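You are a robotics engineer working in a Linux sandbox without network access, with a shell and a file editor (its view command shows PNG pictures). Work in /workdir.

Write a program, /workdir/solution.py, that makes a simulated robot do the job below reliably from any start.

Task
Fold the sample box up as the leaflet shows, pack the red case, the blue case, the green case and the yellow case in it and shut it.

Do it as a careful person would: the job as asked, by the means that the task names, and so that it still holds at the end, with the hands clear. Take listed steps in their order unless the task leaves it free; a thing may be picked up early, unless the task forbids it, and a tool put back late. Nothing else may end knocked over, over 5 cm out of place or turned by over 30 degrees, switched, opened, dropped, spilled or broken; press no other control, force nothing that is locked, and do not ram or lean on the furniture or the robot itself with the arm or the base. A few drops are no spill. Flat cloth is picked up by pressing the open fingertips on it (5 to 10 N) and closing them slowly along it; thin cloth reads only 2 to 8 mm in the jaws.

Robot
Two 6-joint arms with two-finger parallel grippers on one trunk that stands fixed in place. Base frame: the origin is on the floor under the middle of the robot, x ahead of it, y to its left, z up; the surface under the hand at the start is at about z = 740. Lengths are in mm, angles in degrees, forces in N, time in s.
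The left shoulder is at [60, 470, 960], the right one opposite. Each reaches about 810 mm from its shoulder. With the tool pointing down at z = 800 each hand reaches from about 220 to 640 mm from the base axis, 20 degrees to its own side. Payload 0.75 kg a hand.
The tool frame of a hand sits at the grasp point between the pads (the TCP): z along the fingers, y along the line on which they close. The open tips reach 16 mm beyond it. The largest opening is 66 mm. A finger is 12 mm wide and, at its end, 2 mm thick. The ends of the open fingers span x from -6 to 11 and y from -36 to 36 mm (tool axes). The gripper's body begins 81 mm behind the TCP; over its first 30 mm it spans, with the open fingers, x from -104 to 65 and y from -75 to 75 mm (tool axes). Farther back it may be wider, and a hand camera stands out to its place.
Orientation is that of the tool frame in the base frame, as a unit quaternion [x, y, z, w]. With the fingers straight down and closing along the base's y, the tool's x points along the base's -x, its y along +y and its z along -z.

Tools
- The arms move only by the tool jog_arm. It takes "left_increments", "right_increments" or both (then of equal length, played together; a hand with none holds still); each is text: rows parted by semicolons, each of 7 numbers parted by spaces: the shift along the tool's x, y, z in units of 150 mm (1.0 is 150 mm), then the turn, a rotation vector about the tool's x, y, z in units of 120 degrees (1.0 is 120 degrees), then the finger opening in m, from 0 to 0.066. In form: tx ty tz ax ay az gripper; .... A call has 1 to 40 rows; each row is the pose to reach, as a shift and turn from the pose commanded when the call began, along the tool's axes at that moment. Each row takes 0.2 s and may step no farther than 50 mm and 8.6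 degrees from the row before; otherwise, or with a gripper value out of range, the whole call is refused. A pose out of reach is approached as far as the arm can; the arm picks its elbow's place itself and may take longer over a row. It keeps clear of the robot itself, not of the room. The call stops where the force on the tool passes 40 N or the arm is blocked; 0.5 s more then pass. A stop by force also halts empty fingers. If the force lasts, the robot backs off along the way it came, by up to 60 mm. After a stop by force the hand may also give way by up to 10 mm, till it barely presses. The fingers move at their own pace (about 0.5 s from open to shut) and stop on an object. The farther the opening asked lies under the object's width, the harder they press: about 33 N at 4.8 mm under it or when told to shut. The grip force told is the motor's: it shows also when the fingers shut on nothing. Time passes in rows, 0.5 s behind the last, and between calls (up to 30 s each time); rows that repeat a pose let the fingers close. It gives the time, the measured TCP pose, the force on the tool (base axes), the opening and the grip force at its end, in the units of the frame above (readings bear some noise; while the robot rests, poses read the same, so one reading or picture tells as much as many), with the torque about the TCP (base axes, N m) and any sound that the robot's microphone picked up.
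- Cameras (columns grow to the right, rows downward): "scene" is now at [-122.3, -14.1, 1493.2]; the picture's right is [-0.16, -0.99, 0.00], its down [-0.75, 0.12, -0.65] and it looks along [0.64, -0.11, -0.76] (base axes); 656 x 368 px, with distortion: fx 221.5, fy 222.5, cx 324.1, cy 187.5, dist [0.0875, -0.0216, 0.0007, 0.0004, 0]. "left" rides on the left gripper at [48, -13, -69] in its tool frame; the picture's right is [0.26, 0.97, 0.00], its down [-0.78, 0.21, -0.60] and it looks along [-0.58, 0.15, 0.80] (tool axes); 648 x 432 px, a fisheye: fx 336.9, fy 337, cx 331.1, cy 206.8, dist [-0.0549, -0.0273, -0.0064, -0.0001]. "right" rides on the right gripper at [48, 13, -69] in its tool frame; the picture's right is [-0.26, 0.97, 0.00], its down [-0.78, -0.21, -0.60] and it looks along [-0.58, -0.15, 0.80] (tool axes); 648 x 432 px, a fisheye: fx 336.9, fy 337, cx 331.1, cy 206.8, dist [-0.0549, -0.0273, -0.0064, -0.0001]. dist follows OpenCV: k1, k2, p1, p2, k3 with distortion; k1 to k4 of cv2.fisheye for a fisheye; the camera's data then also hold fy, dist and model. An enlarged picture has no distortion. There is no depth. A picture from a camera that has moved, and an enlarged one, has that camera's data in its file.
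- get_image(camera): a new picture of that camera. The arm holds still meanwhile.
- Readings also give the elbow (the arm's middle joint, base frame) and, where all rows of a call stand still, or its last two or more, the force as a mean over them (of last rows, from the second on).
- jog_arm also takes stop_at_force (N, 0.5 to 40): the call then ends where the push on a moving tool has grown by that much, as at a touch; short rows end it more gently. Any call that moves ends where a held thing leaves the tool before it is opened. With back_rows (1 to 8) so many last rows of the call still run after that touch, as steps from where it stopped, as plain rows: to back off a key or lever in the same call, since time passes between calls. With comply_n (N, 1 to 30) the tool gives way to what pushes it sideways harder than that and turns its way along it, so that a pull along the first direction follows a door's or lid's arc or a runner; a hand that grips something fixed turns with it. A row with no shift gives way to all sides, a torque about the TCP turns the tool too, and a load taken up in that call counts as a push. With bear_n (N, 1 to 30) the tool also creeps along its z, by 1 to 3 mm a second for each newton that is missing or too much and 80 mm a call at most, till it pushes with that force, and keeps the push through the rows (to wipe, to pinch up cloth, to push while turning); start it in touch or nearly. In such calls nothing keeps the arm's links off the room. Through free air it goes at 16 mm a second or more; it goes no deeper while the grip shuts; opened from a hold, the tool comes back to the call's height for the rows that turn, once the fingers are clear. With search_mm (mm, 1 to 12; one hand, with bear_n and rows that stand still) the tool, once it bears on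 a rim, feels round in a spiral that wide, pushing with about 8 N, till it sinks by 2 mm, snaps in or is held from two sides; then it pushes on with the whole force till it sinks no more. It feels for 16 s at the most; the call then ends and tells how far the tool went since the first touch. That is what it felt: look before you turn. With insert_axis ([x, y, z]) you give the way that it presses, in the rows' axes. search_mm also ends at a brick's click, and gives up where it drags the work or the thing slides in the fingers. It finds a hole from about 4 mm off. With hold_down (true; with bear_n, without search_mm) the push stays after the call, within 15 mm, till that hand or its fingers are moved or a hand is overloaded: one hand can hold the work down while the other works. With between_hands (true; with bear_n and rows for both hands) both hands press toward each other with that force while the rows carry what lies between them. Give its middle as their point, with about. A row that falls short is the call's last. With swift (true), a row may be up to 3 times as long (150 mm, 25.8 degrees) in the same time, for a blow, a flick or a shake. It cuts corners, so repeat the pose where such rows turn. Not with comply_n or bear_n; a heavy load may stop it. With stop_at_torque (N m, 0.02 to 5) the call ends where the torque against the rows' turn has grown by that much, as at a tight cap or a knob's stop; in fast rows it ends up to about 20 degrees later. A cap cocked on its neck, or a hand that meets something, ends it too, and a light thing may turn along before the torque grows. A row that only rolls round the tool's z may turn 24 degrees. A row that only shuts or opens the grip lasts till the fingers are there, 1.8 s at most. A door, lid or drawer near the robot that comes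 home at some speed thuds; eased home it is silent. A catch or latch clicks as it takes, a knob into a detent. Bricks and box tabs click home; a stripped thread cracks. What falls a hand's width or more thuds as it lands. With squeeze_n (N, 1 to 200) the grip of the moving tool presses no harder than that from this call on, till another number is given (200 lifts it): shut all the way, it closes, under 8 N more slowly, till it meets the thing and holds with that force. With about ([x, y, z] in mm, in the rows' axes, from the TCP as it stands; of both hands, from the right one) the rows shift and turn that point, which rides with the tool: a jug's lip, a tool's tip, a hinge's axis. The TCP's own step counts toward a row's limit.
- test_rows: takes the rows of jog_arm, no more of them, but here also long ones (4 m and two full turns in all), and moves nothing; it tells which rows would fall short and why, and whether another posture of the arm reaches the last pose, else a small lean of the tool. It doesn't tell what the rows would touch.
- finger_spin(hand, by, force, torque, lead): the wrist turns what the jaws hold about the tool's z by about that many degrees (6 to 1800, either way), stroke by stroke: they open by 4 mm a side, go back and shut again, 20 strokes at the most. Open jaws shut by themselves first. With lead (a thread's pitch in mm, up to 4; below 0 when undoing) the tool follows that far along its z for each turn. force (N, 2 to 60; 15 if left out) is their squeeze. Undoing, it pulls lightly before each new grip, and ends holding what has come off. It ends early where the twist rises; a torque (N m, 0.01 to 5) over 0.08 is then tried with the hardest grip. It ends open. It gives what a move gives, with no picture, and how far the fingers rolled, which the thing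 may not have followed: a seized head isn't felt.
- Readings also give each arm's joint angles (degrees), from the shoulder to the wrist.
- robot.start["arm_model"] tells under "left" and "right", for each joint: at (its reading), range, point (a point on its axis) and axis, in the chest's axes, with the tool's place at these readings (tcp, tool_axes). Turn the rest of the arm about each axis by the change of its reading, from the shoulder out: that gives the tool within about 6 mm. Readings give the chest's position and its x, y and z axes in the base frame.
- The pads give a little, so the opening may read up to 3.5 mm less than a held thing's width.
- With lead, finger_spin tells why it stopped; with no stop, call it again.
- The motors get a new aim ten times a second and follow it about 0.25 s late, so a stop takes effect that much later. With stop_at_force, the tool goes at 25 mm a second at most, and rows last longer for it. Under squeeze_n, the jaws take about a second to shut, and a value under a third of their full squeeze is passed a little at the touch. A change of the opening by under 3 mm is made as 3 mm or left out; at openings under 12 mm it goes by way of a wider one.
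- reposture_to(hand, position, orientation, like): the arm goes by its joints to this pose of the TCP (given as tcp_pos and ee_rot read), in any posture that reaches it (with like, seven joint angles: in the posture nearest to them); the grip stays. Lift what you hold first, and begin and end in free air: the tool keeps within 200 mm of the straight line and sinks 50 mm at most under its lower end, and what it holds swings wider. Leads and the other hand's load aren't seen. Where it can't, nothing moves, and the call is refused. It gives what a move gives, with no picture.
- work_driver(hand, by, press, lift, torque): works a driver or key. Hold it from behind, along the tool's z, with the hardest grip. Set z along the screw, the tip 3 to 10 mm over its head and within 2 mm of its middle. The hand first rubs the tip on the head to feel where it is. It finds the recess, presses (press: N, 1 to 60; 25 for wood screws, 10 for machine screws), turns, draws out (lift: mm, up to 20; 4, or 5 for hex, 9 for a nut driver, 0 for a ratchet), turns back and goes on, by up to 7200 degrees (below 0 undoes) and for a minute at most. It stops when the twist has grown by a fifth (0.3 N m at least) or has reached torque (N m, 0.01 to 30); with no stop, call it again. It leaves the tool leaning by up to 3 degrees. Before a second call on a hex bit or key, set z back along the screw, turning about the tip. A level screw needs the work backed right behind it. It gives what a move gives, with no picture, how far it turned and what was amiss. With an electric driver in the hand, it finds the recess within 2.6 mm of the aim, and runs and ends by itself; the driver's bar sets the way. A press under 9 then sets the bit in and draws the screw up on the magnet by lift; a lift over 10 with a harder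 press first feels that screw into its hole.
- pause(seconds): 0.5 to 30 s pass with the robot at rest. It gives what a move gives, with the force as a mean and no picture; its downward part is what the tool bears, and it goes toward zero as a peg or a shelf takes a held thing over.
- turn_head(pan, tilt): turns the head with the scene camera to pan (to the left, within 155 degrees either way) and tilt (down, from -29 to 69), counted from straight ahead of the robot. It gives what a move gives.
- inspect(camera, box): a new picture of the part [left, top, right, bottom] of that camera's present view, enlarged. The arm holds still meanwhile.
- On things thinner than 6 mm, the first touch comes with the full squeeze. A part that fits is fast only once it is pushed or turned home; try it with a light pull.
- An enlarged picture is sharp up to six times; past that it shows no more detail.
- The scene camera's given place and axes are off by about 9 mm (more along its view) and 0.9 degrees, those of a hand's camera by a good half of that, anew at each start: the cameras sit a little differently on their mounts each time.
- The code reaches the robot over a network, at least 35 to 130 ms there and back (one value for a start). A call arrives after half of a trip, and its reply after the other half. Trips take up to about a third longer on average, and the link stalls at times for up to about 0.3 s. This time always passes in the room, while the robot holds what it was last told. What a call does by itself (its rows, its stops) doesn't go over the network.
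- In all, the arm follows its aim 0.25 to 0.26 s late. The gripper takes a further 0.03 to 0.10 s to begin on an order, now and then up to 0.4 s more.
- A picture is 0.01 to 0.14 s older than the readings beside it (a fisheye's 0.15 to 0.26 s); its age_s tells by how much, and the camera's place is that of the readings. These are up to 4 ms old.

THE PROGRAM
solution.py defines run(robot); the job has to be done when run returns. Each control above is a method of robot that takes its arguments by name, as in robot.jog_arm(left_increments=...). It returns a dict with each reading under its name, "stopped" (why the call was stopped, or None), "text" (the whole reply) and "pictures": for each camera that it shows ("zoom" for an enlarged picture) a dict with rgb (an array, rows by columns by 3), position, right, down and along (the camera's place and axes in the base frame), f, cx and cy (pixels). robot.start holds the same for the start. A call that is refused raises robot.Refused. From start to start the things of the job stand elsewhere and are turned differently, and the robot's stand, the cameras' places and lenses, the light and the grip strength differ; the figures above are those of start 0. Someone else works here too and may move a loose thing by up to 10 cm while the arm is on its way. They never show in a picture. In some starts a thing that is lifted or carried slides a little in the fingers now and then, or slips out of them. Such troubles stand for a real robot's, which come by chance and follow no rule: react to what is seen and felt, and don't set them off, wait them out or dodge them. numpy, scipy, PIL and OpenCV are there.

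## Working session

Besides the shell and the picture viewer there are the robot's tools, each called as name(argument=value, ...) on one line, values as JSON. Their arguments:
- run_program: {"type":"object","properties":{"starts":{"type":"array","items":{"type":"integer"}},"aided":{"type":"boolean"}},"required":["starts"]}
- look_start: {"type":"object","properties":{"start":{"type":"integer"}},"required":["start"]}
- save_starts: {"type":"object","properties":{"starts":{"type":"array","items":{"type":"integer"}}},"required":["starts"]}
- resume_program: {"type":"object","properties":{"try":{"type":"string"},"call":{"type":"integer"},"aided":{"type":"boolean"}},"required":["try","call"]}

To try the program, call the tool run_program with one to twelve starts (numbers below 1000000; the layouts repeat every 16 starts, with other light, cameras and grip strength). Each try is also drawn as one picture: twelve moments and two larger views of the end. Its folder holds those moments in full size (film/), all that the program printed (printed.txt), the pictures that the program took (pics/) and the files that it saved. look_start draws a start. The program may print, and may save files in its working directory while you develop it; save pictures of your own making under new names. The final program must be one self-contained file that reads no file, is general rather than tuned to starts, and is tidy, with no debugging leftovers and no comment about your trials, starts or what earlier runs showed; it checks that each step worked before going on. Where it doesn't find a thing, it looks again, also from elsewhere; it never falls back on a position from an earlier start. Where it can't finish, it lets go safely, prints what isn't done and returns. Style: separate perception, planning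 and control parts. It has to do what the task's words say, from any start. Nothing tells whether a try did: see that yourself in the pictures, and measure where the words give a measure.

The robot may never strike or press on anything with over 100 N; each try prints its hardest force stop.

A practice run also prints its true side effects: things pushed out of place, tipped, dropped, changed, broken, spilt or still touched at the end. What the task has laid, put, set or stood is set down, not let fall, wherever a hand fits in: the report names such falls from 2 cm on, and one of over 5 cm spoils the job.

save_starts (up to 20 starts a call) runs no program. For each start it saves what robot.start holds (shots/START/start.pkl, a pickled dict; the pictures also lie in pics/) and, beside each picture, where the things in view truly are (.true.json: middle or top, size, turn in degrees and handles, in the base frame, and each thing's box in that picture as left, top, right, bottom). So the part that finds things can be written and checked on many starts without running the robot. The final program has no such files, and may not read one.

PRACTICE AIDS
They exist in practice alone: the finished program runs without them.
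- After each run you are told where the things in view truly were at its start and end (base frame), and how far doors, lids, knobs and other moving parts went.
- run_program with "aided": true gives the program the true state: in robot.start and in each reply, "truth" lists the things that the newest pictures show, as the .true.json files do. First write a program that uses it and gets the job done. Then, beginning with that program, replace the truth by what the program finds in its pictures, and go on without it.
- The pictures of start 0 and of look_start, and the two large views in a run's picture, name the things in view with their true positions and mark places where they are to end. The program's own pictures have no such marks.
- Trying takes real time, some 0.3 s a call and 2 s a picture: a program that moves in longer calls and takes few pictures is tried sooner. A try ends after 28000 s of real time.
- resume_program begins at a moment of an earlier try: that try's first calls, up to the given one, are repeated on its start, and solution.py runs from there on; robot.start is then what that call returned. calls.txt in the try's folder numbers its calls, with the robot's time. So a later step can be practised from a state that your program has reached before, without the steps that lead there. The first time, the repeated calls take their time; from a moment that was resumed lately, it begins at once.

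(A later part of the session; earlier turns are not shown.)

View /workdir/s.png

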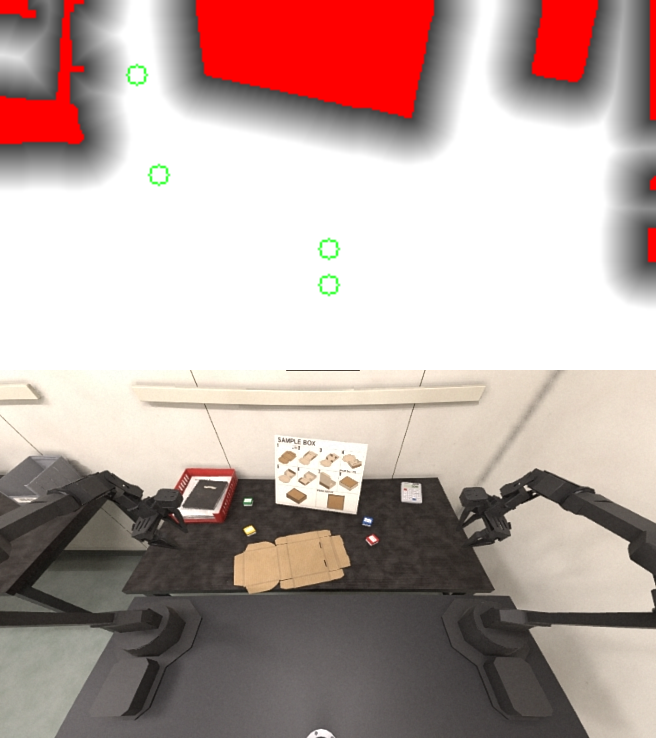

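```bash
cd /workdir; ls; wc -l src/*; cat build.py; cat dev/full.py; cat dev/harness.py
```

```text
build.py
built.py
dev
geo0.py
geo1.py
m1.png
m2.png
out.txt
pics
rect.png
runs
s.png
shots
solution.py
src
src_078
src_089
src_100
src_old
start0
true_poses.npy
      0 src/__pycache__
     93 src/armmodel.py
    113 src/boxmodel.py
    214 src/control.py
    108 src/geom.py
      6 src/head.txt
     16 src/main.py
    672 src/plan.py
    547 src/skills.py
    202 src/track.py
    419 src/vision.py
     15 src/work.py
   2405 total
import re, ast, builtins, sys
parts=[]
for f in 'geom armmodel boxmodel vision track control work plan skills main'.split():
    L=[l for l in open(f'/workdir/src/{f}.py').read().split('\n') if not re.match(r'from \w+ import \*',l) and not l.endswith('# dev')]
    parts.append('\n'.join(L).strip('\n'))
text=open('/workdir/src/head.txt').read()+'\n\n\n'.join(parts)+'\n'
open('/workdir/built.py','w').write(text)
tree=ast.parse(text)
names=[n.id for n in ast.walk(tree) if isinstance(n,ast.Name) and isinstance(n.ctx,ast.Load)]+[n.attr for n in ast.walk(tree) if isinstance(n,ast.Attribute) and isinstance(n.ctx,ast.Load)]
defs=[n.name for n in ast.walk(tree) if isinstance(n,(ast.FunctionDef,ast.ClassDef))]+[n.id for n in ast.walk(tree) if isinstance(n,ast.Name) and isinstance(n.ctx,ast.Store)]+[n.attr for n in ast.walk(tree) if isinstance(n,ast.Attribute) and isinstance(n.ctx,ast.Store)]
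print('unused:',sorted({d for d in defs if d not in names and not d.startswith('_') and d!='run'}))
known=set(defs)|set(dir(builtins))|{a.arg for n in ast.walk(tree) if isinstance(n,ast.arguments) for a in n.args+n.kwonlyargs+[x for x in (n.vararg,n.kwarg) if x]}|{(a.asname or a.name) for n in ast.walk(tree) if isinstance(n,(ast.Import,ast.ImportFrom)) for a in n.names}|{n.name for n in ast.walk(tree) if isinstance(n,ast.ExceptHandler)}
print('unknown:',sorted({n.id for n in ast.walk(tree) if isinstance(n,ast.Name) and n.id not in known}))
print(len(text.split('\n')),'lines; longest',max(map(len,text.split('\n'))))
exec(compile(text,'built','exec'),{})
import sys; sys.path.insert(0,'/workdir/dev')
from harness import *
@guarded
def run(robot):
    c=dev(Job(Proxy(robot))); CELL.append(c); c.survey(); checkpoint(c,'survey'); go(c)
import sys, os, pickle, time, builtins, traceback
sys.path.insert(0,'/workdir/src')
from skills import *
np.set_printoptions(precision=1, suppress=True, linewidth=170)
OUT=open('out.txt','w')
def log(*a): builtins._print(*[round(float(v),2) if isinstance(v,(float,np.floating)) else v for v in a],file=OUT,flush=True)
if not hasattr(builtins,'_print'): builtins._print=builtins.print
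builtins.print=log
TRUE={'front wall':'front','wall top':'top','inner wall':'inner','back wall':'back','lid':'lid','lid flap':'flap'}
for w,t in (('left','-'),('right','+')):
    TRUE.update({w+' side':'side'+t,w+' front ear':'front ear'+t,w+' back ear':'back ear'+t,w+' lid wing':'wing'+t})
class Proxy:
    def __init__(s,robot,n=0): s.r=robot; s.n=n; s.start=robot.start; s.Refused=robot.Refused; s.truth={}; s.fresh={}; s.note(robot.start); s.hist=[]
    def note(s,r):
        s.fresh={}
        for t in r.get('truth',[]): s.truth[t['name']]=t; s.fresh[t['name']]=t
    def __getattr__(s,k):
        f=getattr(s.r,k)
        def g(**kw):
            s.n+=1; r=f(**kw); s.note(r); return r
        return g
    def angles(s): return {TRUE[n[11:]]:round(t['now'],1) for n,t in s.fresh.items() if n[11:] in TRUE and n.startswith('sample box')}
    def box(s):
        t=s.fresh.get('sample box'); return t and (t['centre'],t['yaw'],t['tilt'])
def checkpoint(c,name):
    r=c.robot; c.robot=c.motion.robot=None
    for p in [getattr(c,'overview',None),*c.estimate.lenses.values()]:
        if p: p['rgb']=np.zeros((*p['rgb'].shape[:2],0),'u1')
    pickle.dump((c,r.n),open(f'cp_{name}.pkl','wb')); c.robot=c.motion.robot=r
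    if not name.isdigit(): log('CHECKPOINT',name,'call',r.n)
def restore(robot,path):
    c,n=pickle.load(open('/workdir/runs/'+path,'rb')); c.robot=c.motion.robot=Proxy(robot,n); CELL.append(c)
    c.estimate.__dict__.setdefault('lift',dict.fromkeys(SIDE,0.0))
    c.estimate.__dict__.setdefault('lenses',{h:robot.start['pictures'].get(h) for h in SIDE} if 'pictures' in robot.start else {})
    c.estimate.__dict__.setdefault('offsets',np.zeros(12))
    for h in c.hands.values(): h.__dict__.setdefault('touches',0)
    return c
CELL=[]
def _expect(self,hinge,angle,spread):
    i=self.ANGLES.start+HINGES.index(hinge); self.reset(slice(i,i+1),angle,[spread])
Estimate.expect=_expect
SHOTS=[]
def shot(c,label='',cam='scene',pts=None):
    if cam=='scene': pic=c.zoom(c.corners() if pts is None else pts,8)
    else: pic=c.picture(cam)
    im=cv2.resize((255*(pic['rgb']/255)**.75).astype('u1'),(520,320),interpolation=cv2.INTER_AREA).copy(); cv2.putText(im,label,(5,18),0,.55,(255,255,0),2); SHOTS.append(im)
    S=SHOTS[-9:]; S=S+[im*0]*(-len(S)%3)
    cv2.imwrite('sheet.png',np.vstack([np.hstack(S[i:i+3]) for i in range(0,len(S),3)])[...,::-1])
def state(c,h,label=''):
    H=c.hands[h]; B=inverse(c.estimate.box)
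    log(label,h,'tip',apply(B,H.tip),'goal',apply(B@H.goal,TIP),'F',B[:3,:3]@H.felt,'w',H.width,{k:v for k,v in c.robot.angles().items() if abs(v)>.25},c.robot.box())
def guarded(f):
    def run(robot):
        try: f(robot)
        except Exception: log(traceback.format_exc())
        if CELL: checkpoint(CELL[-1],'end')
    return run
def sync(c,label='',show=False):
    """box pose from the scene camera, hinge angles from the truth"""
    est=c.estimate
    pic=c.zoom(c.corners(),10)
    for n,t in c.robot.truth.items():
        if n[11:] in TRUE and n.startswith('sample box'): est.expect(TRUE[n[11:]],t['now'],0.05)
    est.box_may_have_moved(8,3)
    r=est.see_box('scene',pic,c.solids(),(24,16,10,6,4,3,3))
    print('sync',label,int(r[0]),r[1],est.x[est.BOX],c.robot.box(),' '.join('%s:%d'%(k.replace('front ear','fe').replace('back ear','be'),round(v)) for k,v in est.angles.items() if abs(v)>1.6))
    if show: keep(pic,label)
    return est.box
def keep(pic,label):
    im=cv2.resize((255*(pic['rgb']/255)**.75).astype('u1'),(520,320),interpolation=cv2.INTER_AREA).copy(); cv2.putText(im,label,(5,18),0,.55,(255,255,0),2); SHOTS.append(im)
    S=SHOTS[-9:]; S=S+[im*0]*(-len(S)%3)
    cv2.imwrite('sheet.png',np.vstack([np.hstack(S[i:i+3]) for i in range(0,len(S),3)])[...,::-1])
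def cheat(c):
    b=c.robot.truth['sample box']; c.estimate.reset(c.estimate.BOX,(b['centre'][0]+4,b['centre'][1]+1,b['yaw']),(3,3,1))
SERVO=[]
_take=Motion.take
def take(self,reply):
    _take(self,reply)
    for n,h in self.hands.items():
        if h.command is not None and not reply.get('stopped'): SERVO.append((n,h.command.copy(),h.read.copy(),h.felt.copy(),vec(*reply[n+'_moment']),vec(*reply[n+'_joint angles'])))
    return reply
WATCH=[]
def peek(c,names):
    c.zoom(c.corners(names),2); A=c.robot.angles()
    return {n:A.get(n) for n in names} if len(names)<2 else [A.get(n) for n in names]+[c.robot.box() and c.robot.box()[0][:2]]
def note(c,stroke,run):
    H=c.hands[stroke.hand]; C=inverse(c.estimate.box@stroke.frame)
    print('  ',stroke.hand[0],run,'tip',apply(C,H.tip),'off',apply(C,H.tip)-apply(C@H.goal,TIP),'F',C[:3,:3]@H.felt,'w',H.width,c.motion.reply[stroke.hand+'_grasp_force'],c.motion.reply.get('heard') or '',peek(c,WATCH) if WATCH else '')
DATA=[]
GROUPS=(['side+','front ear+','back ear+'],['front','top','inner'],['side-','front ear-','back ear-'],['back','lid','wing+','wing-','flap'])
def true_angles(c): return {TRUE[n[11:]]:t['now'] for n,t in c.robot.truth.items() if n[11:] in TRUE and n.startswith('sample box')}
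def record(c,cam,pic,hinges,hand):
    est=c.estimate
    DATA.append(dict(cam=cam,n=c.robot.n,pic={k:v for k,v in pic.items() if k!='rgb'},hinges=hinges,hand=hand,x=est.x.copy(),cov=est.cov.copy(),solids=c.solids(),
        angles=true_angles(c),box=c.robot.truth.get('sample box'),offsets=est.offsets.copy(),cases=dict(c.room.cases),tools={h.name:(h.read,h.width) for h in c.hands.values()}))
    pickle.dump((DATA,est.mount,c.gains),open('data.pkl','wb'))
def short(A): return ' '.join('%s:%d'%(k.replace('front ear','fe').replace('back ear','be'),round(v)) for k,v in A.items() if abs(v)>1.6)
_view=Cell.view
def view(c,name,points):
    V=_view(c,name,points); record(c,name,V.whole,*getattr(c,'asked',((),False))); return V
_init=View.__init__
def vinit(s,name,picture,*a): _init(s,name,picture,*a); s.whole=picture
View.__init__=vinit
def observe(c,*hinges,place_only=False):
    est=c.estimate; c.asked=(hinges,place_only)
    if hinges:
        for names in GROUPS: c.zoom(c.corners(names),2)
    t0=time.process_time()
    Cell.observe(c,*hinges,place_only=place_only)
    if 'sample box' not in c.robot.truth: return
    b=c.robot.truth['sample box']; t=vec(*b['centre'][:2],b['yaw'])
    if not hasattr(c,'bias'): c.bias=est.x[est.BOX]-t
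    A=true_angles(c); E=est.angles; d=est.x[est.BOX]-t-c.bias
    old=getattr(c,'said',{}); ch=[k for k,v in A.items() if (abs(v-E[k])>4 and (abs(v-old.get(k,(0,0))[0])>2.5 or abs(E[k]-old.get(k,(0,0))[1])>2.5)) or k in hinges or ('front' in hinges and ('side' in k or 'front ear' in k))]
    if hinges or not place_only or np.abs(d*(1,1,2)).max()>3:
        print('aim ' if place_only else 'sync',c.robot.n,est.x[est.BOX].round(),'err',d,('tilt %.0f'%b['tilt'])*(b['tilt']>1),' '.join('%s:%.0f/%.0f'%(k.replace('front ear','fe').replace('back ear','be'),E[k],A[k]) for k in ch)); c.said={**old,**{k:(A[k],E[k]) for k in ch}}
    if len(c.parked())==2: checkpoint(c,str(c.robot.n))
def dev(c):
    c.__class__=Job; Job.note=note; Job.observe=observe; Job.view=view
    return c
def watch(*n): WATCH[:]=n
def go(c,first=None,last=None):
    names=[n for n,_ in c.steps()]
    for name,step in c.steps()[names.index(first) if first else 0:names.index(last)+1 if last else None]:
        print('==',name,'t',c.motion.reply['time_s']); step(); checkpoint(c,name.replace(' ','_'))
def again(c,task):
    """the worker and holder of a task that the hands are at"""
    def near(strokes,way): return min(strokes,key=lambda s:sum(gap_between(c.estimate.box@way(s).tool,c.hands[s.hand].goal)))
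    h=near(task.holders,lambda s:s.runs['press'][-1])
    return min((s for s in task.workers if s.hand!=h.hand),key=lambda s:min(sum(gap_between(c.estimate.box@w.tool,c.hands[s.hand].goal)) for r in s.runs.values() for w in r)),h
def each(c,w,run,**o):
    for k in range(len(w.runs[run])): c.do(w,run,part=slice(k,k+1),**o)
def restore_any(robot,name):
    import glob
    best=[]
    start=os.getcwd(); 
    for k,p in enumerate(sorted(glob.glob(f'/workdir/runs/*/cp_{name}.pkl'),reverse=True)[:14]):
        try: c,n=pickle.load(open(p,'rb'))
        except Exception: continue
        r=c.motion.reply
        best.append((0.01*k+abs(r['time_s']-robot.start['time_s'])+sum(np.abs(np.array(r[h+'_tcp_pos'])-robot.start[h+'_tcp_pos']).sum() for h in SIDE),p[14:]))
    best.sort(); log('restored',best[:2]); return restore(robot,best[0][1])
def adopt(robot,path,call):
    """an earlier checkpoint, brought up to a later moment at which both hands are parked"""
    c=dev(restore(robot,path)); c.robot.n=call; est=c.estimate
    for h in SIDE: c.hands[h].take(robot.start); c.motion.reposture(h,park_pose(h))
    c.motion.run({h:[Way(park_pose(h),66)] for h in SIDE})
    for names in GROUPS: c.zoom(c.corners(names),2)
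    c.zoom(c.corners(),2)
    for n,a in true_angles(c).items(): est.expect(n,a,0.05)
    b=c.robot.truth['sample box']; est.x[est.BOX]=vec(*b['centre'][:2],b['yaw'])+c.bias
    c.observe(); return cwc: src/__pycache__: Is a directory
```

```bash
cd /workdir; cat src/skills.py
```

```text
from plan import *
import sys  # dev

# ======================================================================================
# Skills
# ======================================================================================


class Cell:
    """The robot, and what its cameras tell."""

    def __init__(self, robot):
        self.robot = robot
        self.estimate = Estimate(robot.start)
        self.motion = Motion(robot, self.estimate)
        self.hands = self.motion.hands
        self.gains = {}
        self.room = Room(None, {})

    def solids(self):
        return [s for h in self.hands.values() for s in arm_solids(h.name, h.tool, h.width)]

    def picture(self, camera):
        return self.robot.get_image(camera=camera)["pictures"][camera]

    def zoom(self, points, margin=6, name="scene"):
        """An enlarged picture that holds these points of the base frame."""
        whole = self.overview if name == "scene" else self.estimate.hand_view(name, self.hands[name].read)
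        pixels = project(whole, apply(inverse(self.estimate.camera(name, whole)), points))
        size = vec(*whole["rgb"].shape[1::-1])
        low = np.clip(pixels.min(0) - margin, 0, size - 60)
        high = np.clip(pixels.max(0) + margin, low + 60, size)
        return self.robot.inspect(camera=name, box=[int(v) for v in (*low, *high)])["pictures"]["zoom"]

    def parked(self):
        return [name for name, hand in self.hands.items() if gap_between(hand.goal, park_pose(name))[0] < 1]

    def corners(self, names=PANELS):
        poses = panel_poses(self.estimate.angles)
        return np.vstack([apply(self.estimate.box @ poses[n], np.c_[PANELS[n][3], np.zeros(len(PANELS[n][3]))])
                          for n in names])

    def find_box(self):
        est = self.estimate
        self.robot.turn_head(pan=0, tilt=55)
        self.overview = self.picture("scene")
        place, match = find_blank(self.overview, est.camera("scene", self.overview), self.solids())
        est.reset(est.BOX, place, (30, 30, 5))
        zoom = self.zoom(self.corners(), 10)
        fits = []
        middle = vec(0, (FLAP_END_V + INNER_END_V) / 2, 0)
        state = est.x.copy(), est.cov.copy()
        for guess in (place, vec(*apply(on_table(*place), 2 * middle)[:2], wrap(place[2] + 180))):
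            est.x, est.cov = state[0].copy(), state[1].copy()
            est.reset(est.BOX, guess, (30, 30, 5))
            fits.append((est.see_box("scene", zoom, self.solids(), (20, 14, 10, 6, 4, 3, 3)), est.x, est.cov))
        print("blank", place, match, [int(f[0][0]) for f in fits])  # dev
        _, est.x, est.cov = max(fits, key=lambda f: f[0][0])
        self.gains["scene"] = colour_gains(zoom, est.camera("scene", zoom), est.box)
        self.first_yaw = est.x[est.BOX][2]

    def look_at_table(self):
        """Find the cases, and the first time also whatever else stands on the table."""
        picture = self.zoom(block((190, 800), (-560, 560), (TABLE_Z,)))
        camera = self.estimate.camera("scene", picture)
        clear = clear_view(picture, camera, self.solids(), 2)
        found = {colour: find_case(picture, camera, self.gains["scene"], colour, clear) for colour in CASE_SPOTS}
        self.room.cases = {colour: case for colour, case in found.items() if case is not None}
        if self.room.distances is None:
            known = [self.corners([name]) for name in PANELS]
            known += [apply(case, block((-24, 24), (-24, 24), (0, 20))) for case in self.room.cases.values()]
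            self.room.distances = find_obstacles(picture, camera, clear, known)

    def view(self, name, points):
        picture = self.zoom(points, 13, name)
        camera = self.estimate.camera(name, picture)
        cases = [apply(case, block((-22, 22), (-22, 22), (0, 22))) for case in self.room.cases.values()]
        return View(name, picture, camera, self.gains[name], clear_view(picture, camera, self.solids() + cases, 4), points)

    def observe(self, *hinges, place_only=False):
        """Look where the box lies now and how it is folded; these hinges have been worked on."""
        est = self.estimate
        for _ in range(4):
            before = est.state
            guesses = likely_states(before, hinges[0]) if hinges else [before]
            points = np.vstack([state_corners(guess) for guess in guesses])
            fit = BoxFit([self.view(name, points) for name in ["scene"] + self.parked()], before)
            est.state = fit.place(before) if place_only else fit.solve(guesses, hinges)
            if np.abs(est.state - before)[:3] @ (1, 1, 3) < 16:
                break
        if len(self.parked()) == 2:
            self.look_at_table()

    def see_case(self, colour, hand):
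        picture = self.picture(hand)
        camera = self.estimate.camera(hand, picture)
        return find_case(picture, camera, self.gains[hand], colour, clear_view(picture, camera, self.solids(), 2),
                         self.room.cases[colour][:2, 3])


class Hands(Cell):
    """Moves of the hands that every step is made of."""

    def room_at(self, hand, tool, opening, gap=12, cases=()):
        """By how many mm a hand at this pose is farther from the box, the cases and the room than it has to be."""
        points = hand_points(hand, tool, opening)
        return min(box_clearance(apply(inverse(self.estimate.box), points), self.estimate.angles) - gap,
                   apply(tool, BODY_POINTS[hand])[:, 2].min() - TABLE_Z - 8,
                   self.room.clearance(np.eye(4)[None], Shadow(points - TABLE_Z * UP, lambda p: p[:, :2]))[0] - 4,
                   *(case_clearance(points, case) - 5 for case in cases))

    def travel(self, hand, tool, grip=None, height=110, **options):
        other = next(h for h in self.hands.values() if h.name != hand)
        others = arm_points(other.name, other.tool, other.width)
        opening = max(self.hands[hand].width, grip or 0)

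        def room_at(T):
            return min(self.room_at(hand, T, opening), arms_apart(others, arm_points(hand, T, opening)) - 28)
        poses = find_route(hand, self.hands[hand].goal, tool, height, room_at)
        self.motion.move(hand, Way(poses[0], pace=25), *[Way(T, grip, pace=46) for T in poses[1:-1]],
                         Way(poses[-1], grip, pace=25), free=True, **options)

    def park(self, *hands):
        for hand in hands or sorted(SIDE, key=lambda h: -self.hands[h].tip[2]):
            if gap_between(self.hands[hand].goal, park_pose(hand))[0] > 1:
                self.travel(hand, park_pose(hand), WIDE_OPEN)

    def retreat(self):
        """Let go and get both hands clear, wherever they were stopped."""
        for hand in self.hands.values():
            self.motion.reposture(hand.name, raised(hand.read, 8))
        for hand in self.hands.values():
            if hand.tip[2] < TABLE_Z + 110:
                opening = min(hand.width + 12, WIDE_OPEN)
                self.motion.move(hand.name, Way(hand.goal, opening, rest=3), Way(hand.goal @ pose((0, 0, -45)), pace=8))
        self.park()

    def calibrate(self, hand):
        """Look at the flat blank from several sides, to learn where the hand and its camera truly are."""
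        est, s = self.estimate, SIDE[hand]
        views = [((0, 20 + 40 * s, 45), 20, 0), ((0, 30 * s, 110), 10, 60), ((0, 60 + 60 * s, 120), 15, -60),
                 ((-20, 60 + 130 * s, 90), -10, 0), ((20, 60 * s, 100), 30, 0),
                 ((0, 60, 160), 10, 30), ((0, 60 + 90 * s, 150), 0, -30), ((0, 90 * s, 140), 20, 0)]
        matched = 0
        for at, lean, roll in views:
            p = apply(est.box, at)
            p[0] = np.clip(p[0], 300, 440)
            poses = [tip_at(p, leaning(bearing(hand, p), lean + more, roll)) for more in (0, 10, 20, 30)]
            T = next((T for T in poses if joint_margin(hand, T) > 3 and self.room_at(hand, T, WIDE_OPEN) > 0), None)
            if T is None or matched == 4:
                continue
            self.travel(hand, T, WIDE_OPEN, height=90)
            picture = self.picture(hand)
            if hand in self.gains:
                matched += est.match_box(hand, picture, self.solids(), (40, 30, 20, 12, 8, 5, 3, 3) if matched < 2 else (16, 10, 6, 3, 3))
            else:
                est.see_fingers(hand, picture, self.hands[hand].width)
                self.gains[hand] = colour_gains(picture, est.camera(hand, picture), est.box)
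        self.park(hand)
        if matched < 2:
            raise Failed(f"the {hand} hand's camera does not find the box")

    def survey(self):
        for hand in SIDE:
            self.motion.reposture(hand, park_pose(hand))
        self.find_box()
        self.look_at_table()
        for hand in SIDE:
            self.calibrate(hand)
        self.room.distances = None
        self.look_at_table()
        state = self.estimate.state
        self.estimate.state = BoxFit([self.view(hand, state_corners(state)) for hand in SIDE], state).aim(state)

    def approach(self, stroke):
        way = stroke.first.seen_from(self.estimate.box)
        self.travel(stroke.hand, way.tool, way.grip)

    def aim(self, stroke):
        """Look once more where the box is, and set the hand exactly at the stroke's start."""
        self.observe(place_only=True)
        self.motion.move(stroke.hand, stroke.first.seen_from(self.estimate.box), free=True)
        self.motion.settle(stroke.hand)

    def do(self, stroke, *runs, push=0.0, **options):
        """Play runs of a stroke, with a force (base axes) on top of the planned one."""
        for run in runs:
            ways = [way.seen_from(self.estimate.box) for way in stroke.runs[run]]
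            for way in ways:
                way.force += push
            self.motion.move(stroke.hand, *ways, **options)
            self.note(stroke, run)  # dev


class Handling(Hands):
    """Moving the cases and the box."""

    def packed(self):
        """The poses in the box frame of the cases that lie well within it."""
        poses = {colour: inverse(self.estimate.box) @ case for colour, case in self.room.cases.items()}
        half = CASE_WIDTH / 2
        corners = block((-half, half), (-half, half), (0,))
        return {colour: pose(CARD * UP) @ T for colour, T in poses.items()
                if not distance_to_block(apply(T, corners)[:, :2], vec(-74, -57), vec(74, 62)).any()}

    def carry(self, colour, targets):
        """Take a case to the first of the targets that a hand can take it to. False if there is none."""
        case = self.room.cases[colour]
        others = [T for name, T in self.room.cases.items() if name != colour]
        move = find_case_move(case, targets, lambda hand, T, opening: self.room_at(hand, T, opening, 4, others))
        if move is None:
            return False
        name, pick, put = move
        hand, back = self.hands[name], pose((0, 0, -60))
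        self.travel(name, pick @ back, 62)
        seen = self.see_case(colour, name)
        if seen is not None and np.linalg.norm(seen[:2, 3] - case[:2, 3]) < 20:
            turned = wrap(heading(seen[:, 0]) - heading(case[:, 0]), 90)
            pick = on_table(*seen[:2, 3], heading(case[:, 0]) + turned) @ inverse(case) @ pick
            self.motion.move(name, Way(pick @ pose((0, 0, -28))), free=True)
            self.motion.settle(name)
            self.motion.move(name, Way(pick, pace=8))
            self.motion.move(name, Way(pick, 0, rest=6), squeeze_n=200)
            print("   grip", colour, name, hand.width, hand.tip - apply(pick, TIP))  # dev
            if abs(hand.width - CASE_WIDTH + 1) < 4:
                self.travel(name, raised(put, 62), height=70, carrying=True)
                self.motion.move(name, Way(raised(put, 24), pace=12), free=True, carrying=True)
                self.motion.settle(name, carrying=True)
                self.motion.move(name, Way(put, force=(0, 0, -3), pace=5, rest=1), carrying=True)
                print("   put", hand.width, hand.tip - apply(put, TIP), hand.felt)  # dev
            self.motion.move(name, Way(hand.goal, min(hand.width + 12, WIDE_OPEN), rest=4), Way(raised(hand.goal, 25), pace=8))
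        self.park()
        self.observe()
        return True

    def set_aside(self, colour, taken=np.zeros((0, 2))):
        """Put a case down within easy reach, out of the way of the box and of the taken points."""
        taken = np.vstack([taken, self.corners()[:, :2]])
        if not self.carry(colour, spare_places(colour, self.estimate.box, taken, self.room)):
            raise Failed(f"no hand reaches the {colour} case")

    def slide_box(self, target):
        """Press on the card and slide it."""
        est = self.estimate
        ends = np.array([est.box, target])
        choices = (task.choice(ends, self.room, 2) for task in slide_tasks(est.angles, self.packed().values()))
        strokes = [stroke for stroke in next(filter(None, choices), ()) if stroke]
        if not strokes:
            raise Failed("no hand can slide the box")
        for stroke in strokes:
            self.approach(stroke)
            self.aim(stroke)
            self.do(stroke, "press")
        start, presses = est.box, {stroke.hand: stroke.runs["press"][0] for stroke in strokes}
        held = {name: apply(inverse(start), self.hands[name].tip) for name in presses}
        leads = {name: np.zeros(3) for name in presses}
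        for _ in range(4):
            short = {name: (apply(target, held[name]) - self.hands[name].tip) * (1, 1, 0) for name in presses}
            if max(np.linalg.norm(v) for v in short.values()) < 3:
                break
            for name, v in short.items():
                leads[name] += v if leads[name].any() else 4 * unit(v)
            self.motion.run({name: [Way(pose(leads[name]) @ target @ way.tool, force=way.force, pace=12)]
                             for name, way in presses.items()})
        tips = [self.hands[name].tip for name in presses]
        marks = list(held.values())
        yaw = heading(tips[1] - tips[0]) - heading(marks[1] - marks[0]) if len(tips) > 1 else heading(start[:, 0])
        est.x[est.BOX] = (*(tips[0] - rz(yaw) @ marks[0])[:2], wrap(yaw))
        print("   slid to", est.x[est.BOX], "for", target[:2, 3], heading(target[:, 0]), len(tips), "hands")  # dev
        self.motion.run({name: [Way(est.box @ way.tool, force=(0, 0, -4)), Way(raised(est.box @ way.tool, 15), pace=5)]
                         for name, way in presses.items()})
        self.park()
        self.observe()

    def arrange(self, task, *later):
        """The worker and the holder for a task. If need be, cases are put out of the way, and the box is
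        moved to where the hands reach it, for the later tasks too."""
        for _ in range(12):
            box, angles, room = self.estimate.box, self.estimate.angles, self.room.without(self.packed())
            chosen = task.choice(box[None], room, 4)
            if chosen:
                taken = room.placed(box[None], chosen[0].shadow.low)[0]
                blockers = room.near(taken, 12)
            else:
                target = find_place(task, later, box, angles, room, self.first_yaw)
                way = np.vstack([slide_between(box, [target], f) for f in np.linspace(0.2, 1, 9)])
                rims = room.placed(way, blank_shadow(angles).low)
                taken = np.vstack(rims)
                blockers = room.near(taken, 8) + room.near(rims[-1], 20)
            if blockers:
                self.set_aside(blockers[0], taken)
            elif chosen:
                return chosen
            else:
                self.slide_box(target)
        raise Failed("the box would not go to where the hands reach it")


class Job(Handling):
    """The steps of the leaflet. Each is tried until the pictures show it done."""

    def until(self, what, done, step, tries, hinges=()):
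        for _ in range(tries):
            if done():
                return
            try:
                step()
                self.park()
            except Stopped:
                print("   STOP", sys.exc_info()[1])  # dev
                self.retreat()
            self.observe(*hinges)
        if not done():
            raise Failed(what)

    def angle(self, hinge):
        return self.estimate.angles[hinge]

    def crack(self, hinge, *later):
        """Start a flap that lies flat. The finger has met its edge once it has pushed the box along a little."""
        stroke, _ = self.arrange(crack_task(hinge), *later)
        est, hand = self.estimate, self.hands[stroke.hand]
        outward = (est.box @ stroke.frame)[:3, 0]
        self.approach(stroke)
        self.aim(stroke)
        self.do(stroke, "touch")
        for pull in np.arange(2, 12, 1.5):
            self.do(stroke, "draw", push=-pull * outward)
            short = stroke.miss("draw", inverse(est.box) @ hand.tool)[0]
            if short < 0.5:
                break
        est.x[est.BOX] += min(short - 3, 0) * outward
        self.do(stroke, "press")
        hand.feel_table()
        push = np.clip(hand.felt[2] - 28, -9, 4) * UP
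        self.do(stroke, "lift", push=push, squeeze_n=16)
        self.do(stroke, "tilt", push=push, squeeze_n=10)
        self.do(stroke, "leave")

    def hold(self, holder):
        self.approach(holder)
        self.aim(holder)
        if "pinch" in holder.runs:
            self.do(holder, "reach")
            self.do(holder, "pinch", squeeze_n=15)
        self.do(holder, "press")
        if apply(holder.runs["press"][-1].tool, TIP)[2] < 10 and "pinch" not in holder.runs:
            self.hands[holder.hand].feel_table()

    def release(self, worker, holder):
        self.do(worker, "leave")
        self.park(worker.hand)
        self.do(holder, "leave")

    def fold(self, task, *later):
        """Fold a part beyond its place and keep it there a while, so that the crease sets."""
        worker, holder = self.arrange(task, *later)
        self.hold(holder)
        self.approach(worker)
        self.aim(worker)
        self.do(worker, *(run for run in ("fold", "press") if run in worker.runs))
        self.motion.pause(6)
        self.release(worker, holder)

    def fold_flap(self, hinge, *later):
        def step():
            if self.angle(hinge) < 11:
                self.crack(hinge, sweep_task(hinge, self.estimate.angles), *later)
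            else:
                self.fold(sweep_task(hinge, self.estimate.angles), *later)
        self.until(f"the {hinge} is not up", lambda: self.angle(hinge) > FLAPS[hinge].enough, step, 20, [hinge])

    def fold_ear(self, ear, *later):
        self.until(f"the {ear} is not in", lambda: self.angle(ear) > (70 if "front" in ear else 86),
                   lambda: self.fold(ear_task(ear, self.estimate.angles), *later), 4, [ear])

    def stand_front(self):
        sprung = [round(self.angle(hinge)) for hinge in ("front", "top", "inner")]
        worker, holder = self.arrange(roll_task(*sprung) if sprung[0] > 20 else roll_task())
        self.hold(holder)
        self.approach(worker)
        self.aim(worker)
        self.do(worker, "stand", squeeze_n=200)
        return worker, holder

    def crease_top(self):
        worker, holder = self.stand_front()
        self.do(worker, "crease")
        self.motion.pause(3)
        self.do(worker, "back")
        self.park(worker.hand)
        self.do(holder, "leave")

    def square_side(self, side):
        """A side that leans out lifts its ear into the way of the inner wall."""
        stroke, _ = self.arrange(Task(square_strokes(side)), roll_task())
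        self.approach(stroke)
        self.aim(stroke)
        self.do(stroke, "pinch", "leave", squeeze_n=200)
        self.park()
        self.observe(side)

    def roll_front(self):
        for side in ("side+", "side-"):
            if self.angle(side) < 83:
                self.square_side(side)
        worker, holder = self.stand_front()
        hand = self.hands[worker.hand]
        self.motion.clicks, self.pressed = 0, False
        self.do(worker, "roll")
        if worker.miss("roll", inverse(self.estimate.box) @ hand.tool)[2] > 12:
            print("   roll stuck")  # dev
            self.do(worker, "back")
            self.park(worker.hand)
            self.do(holder, "leave")
            return
        self.do(worker, "swing")
        self.lock_tabs(worker)
        self.release(worker, holder)

    def lock_tabs(self, stroke):
        self.do(stroke, "pinch", squeeze_n=200)
        for _ in range(2):
            if self.hands[stroke.hand].width > 10.5:
                self.do(stroke, "again")
        self.do(stroke, "drag", squeeze_n=10)
        for _ in range(2):
            if not self.motion.clicks:
                self.do(stroke, "rock", squeeze_n=200)

    def pinch_front(self):
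        stroke, _ = self.arrange(Task(pinch_strokes()))
        self.approach(stroke)
        self.aim(stroke)
        self.do(stroke, "reach")
        self.lock_tabs(stroke)
        self.do(stroke, "leave")
        self.pressed = False

    def press_ridge(self):
        stroke, _ = self.arrange(Task(ridge_strokes()))
        self.approach(stroke)
        self.aim(stroke)
        self.do(stroke, "press", "leave")
        self.seated, self.pressed = self.motion.clicks > 0, True

    def fold_front(self):
        def rolled():
            return self.angle("front") > 80 and self.angle("top") + self.angle("inner") > 165

        def step():
            if rolled():
                self.pinch_front() if self.pressed else self.press_ridge()
            elif self.angle("front") + self.angle("top") + self.angle("inner") < 8:
                self.crack("top", roll_task())
            elif self.angle("top") + self.angle("inner") < 48:
                self.crease_top()
            else:
                self.roll_front()
        self.seated = self.pressed = False
        self.until("the front wall is not locked", lambda: rolled() and self.seated, step, 20, ["front", "top", "inner"])

    def pack(self, colour, *later):
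        def step():
            if colour not in self.room.cases:
                raise Failed(f"the {colour} case is not to be seen")
            side = "left" if (inverse(self.estimate.box) @ self.room.cases[colour])[1, 3] > 0 else "right"
            self.arrange(Task(put_strokes(colour, side)), *later)
            if not self.carry(colour, [self.estimate.box @ packed_pose(colour)]):
                self.set_aside(colour)
        self.until(f"the {colour} case is not packed", lambda: colour in self.packed(), step, 7)

    def raise_back(self):
        """Lift the lid by its flap so that a finger gets under it, and stand the back wall up with it."""
        angles = self.estimate.angles
        clear = keeps_off([{**angles, "back": back} for back in (60, 96)], self.packed().values())
        holders = list(hold_strokes([(0, -30), (0, -10)]))
        scoop = Task(back_strokes(max(angles["back"], 4)), holders, clear)
        if angles["back"] < 3.5:
            worker, holder = self.arrange(Task(lift_strokes(angles["flap"], 40), holders, clear), scoop, lid_task())
            self.hold(holder)
            self.approach(worker)
            self.aim(worker)
            self.do(worker, "pinch", "lift", squeeze_n=200)
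        else:
            worker, holder = self.arrange(scoop, lid_task())
            self.hold(holder)
            self.approach(worker)
            self.aim(worker)
            self.do(worker, "fold")
            self.motion.pause(5)
        self.release(worker, holder)

    def lower_lid(self, hand):
        """Bring the lid to where the edge of its flap is just above the front wall."""
        for _ in range(5):
            self.observe("back", "lid")
            short = 71 - (self.angle("back") + self.angle("lid") - 90)
            print("   lid short", short)  # dev
            if abs(short) < 1.3:
                return
            self.motion.move(hand.name, Way(raised(hand.goal, -np.clip(1.3 * short, -6, 6)), force=hand.force, pace=2))

    def close_lid(self):
        worker, holder = self.arrange(lid_task())
        lid, pusher = self.hands[worker.hand], self.hands[holder.hand]
        self.hold(holder)
        self.approach(worker)
        self.aim(worker)
        self.do(worker, "fold")
        self.do(holder, "off")
        self.do(worker, "low")
        self.lower_lid(lid)
        self.do(holder, "brace")
        height = lid.tip[2]
        for k in range(8):
            self.motion.move(lid.name, Way(raised(lid.goal, -4), force=(0, 0, -3), pace=2))
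            self.note(worker, "tuck")  # dev
            if height - lid.tip[2] > 12:
                break
            if k >= 3:
                self.motion.move(pusher.name, Way(raised(pusher.goal, 5), force=pusher.force, pace=2))
        self.do(holder, "leave")
        for force in range(3, 16, 2):
            self.do(worker, "press", push=-force * UP)
            if worker.miss("press", inverse(self.estimate.box) @ lid.tool)[2] < 0:
                break
        self.motion.pause(5)
        self.do(worker, "leave")

    def shut_lid(self):
        def shut():
            return self.angle("back") > 82 and self.angle("back") + self.angle("lid") > 176
        self.until("the lid is not shut", shut, lambda: self.raise_back() if self.angle("back") < 25 else self.close_lid(),
                   7, ["back", "lid", "flap"])

    def steps(self):
        sides = [crack_task("side-"), crack_task("side+")]
        front = [crack_task("top"), roll_task()]
        lid = [crack_task("wing-"), crack_task("wing+"), crack_task("flap"), lid_task()]
        return ([("side+", lambda: self.fold_flap("side+", sides[0], *front)),
                 ("side-", lambda: self.fold_flap("side-", *front))]
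                + [(ear, lambda ear=ear: self.fold_ear(ear, *front)) for ear in ("back ear+", "back ear-", "front ear+", "front ear-")]
                + [("front", self.fold_front)]
                + [(colour, lambda colour=colour: self.pack(colour, *lid)) for colour in CASE_SPOTS]
                + [(hinge, lambda k=k, hinge=hinge: self.fold_flap(hinge, *lid[k + 1:])) for k, hinge in enumerate(("wing-", "wing+", "flap"))]
                + [("lid", self.shut_lid)])
```

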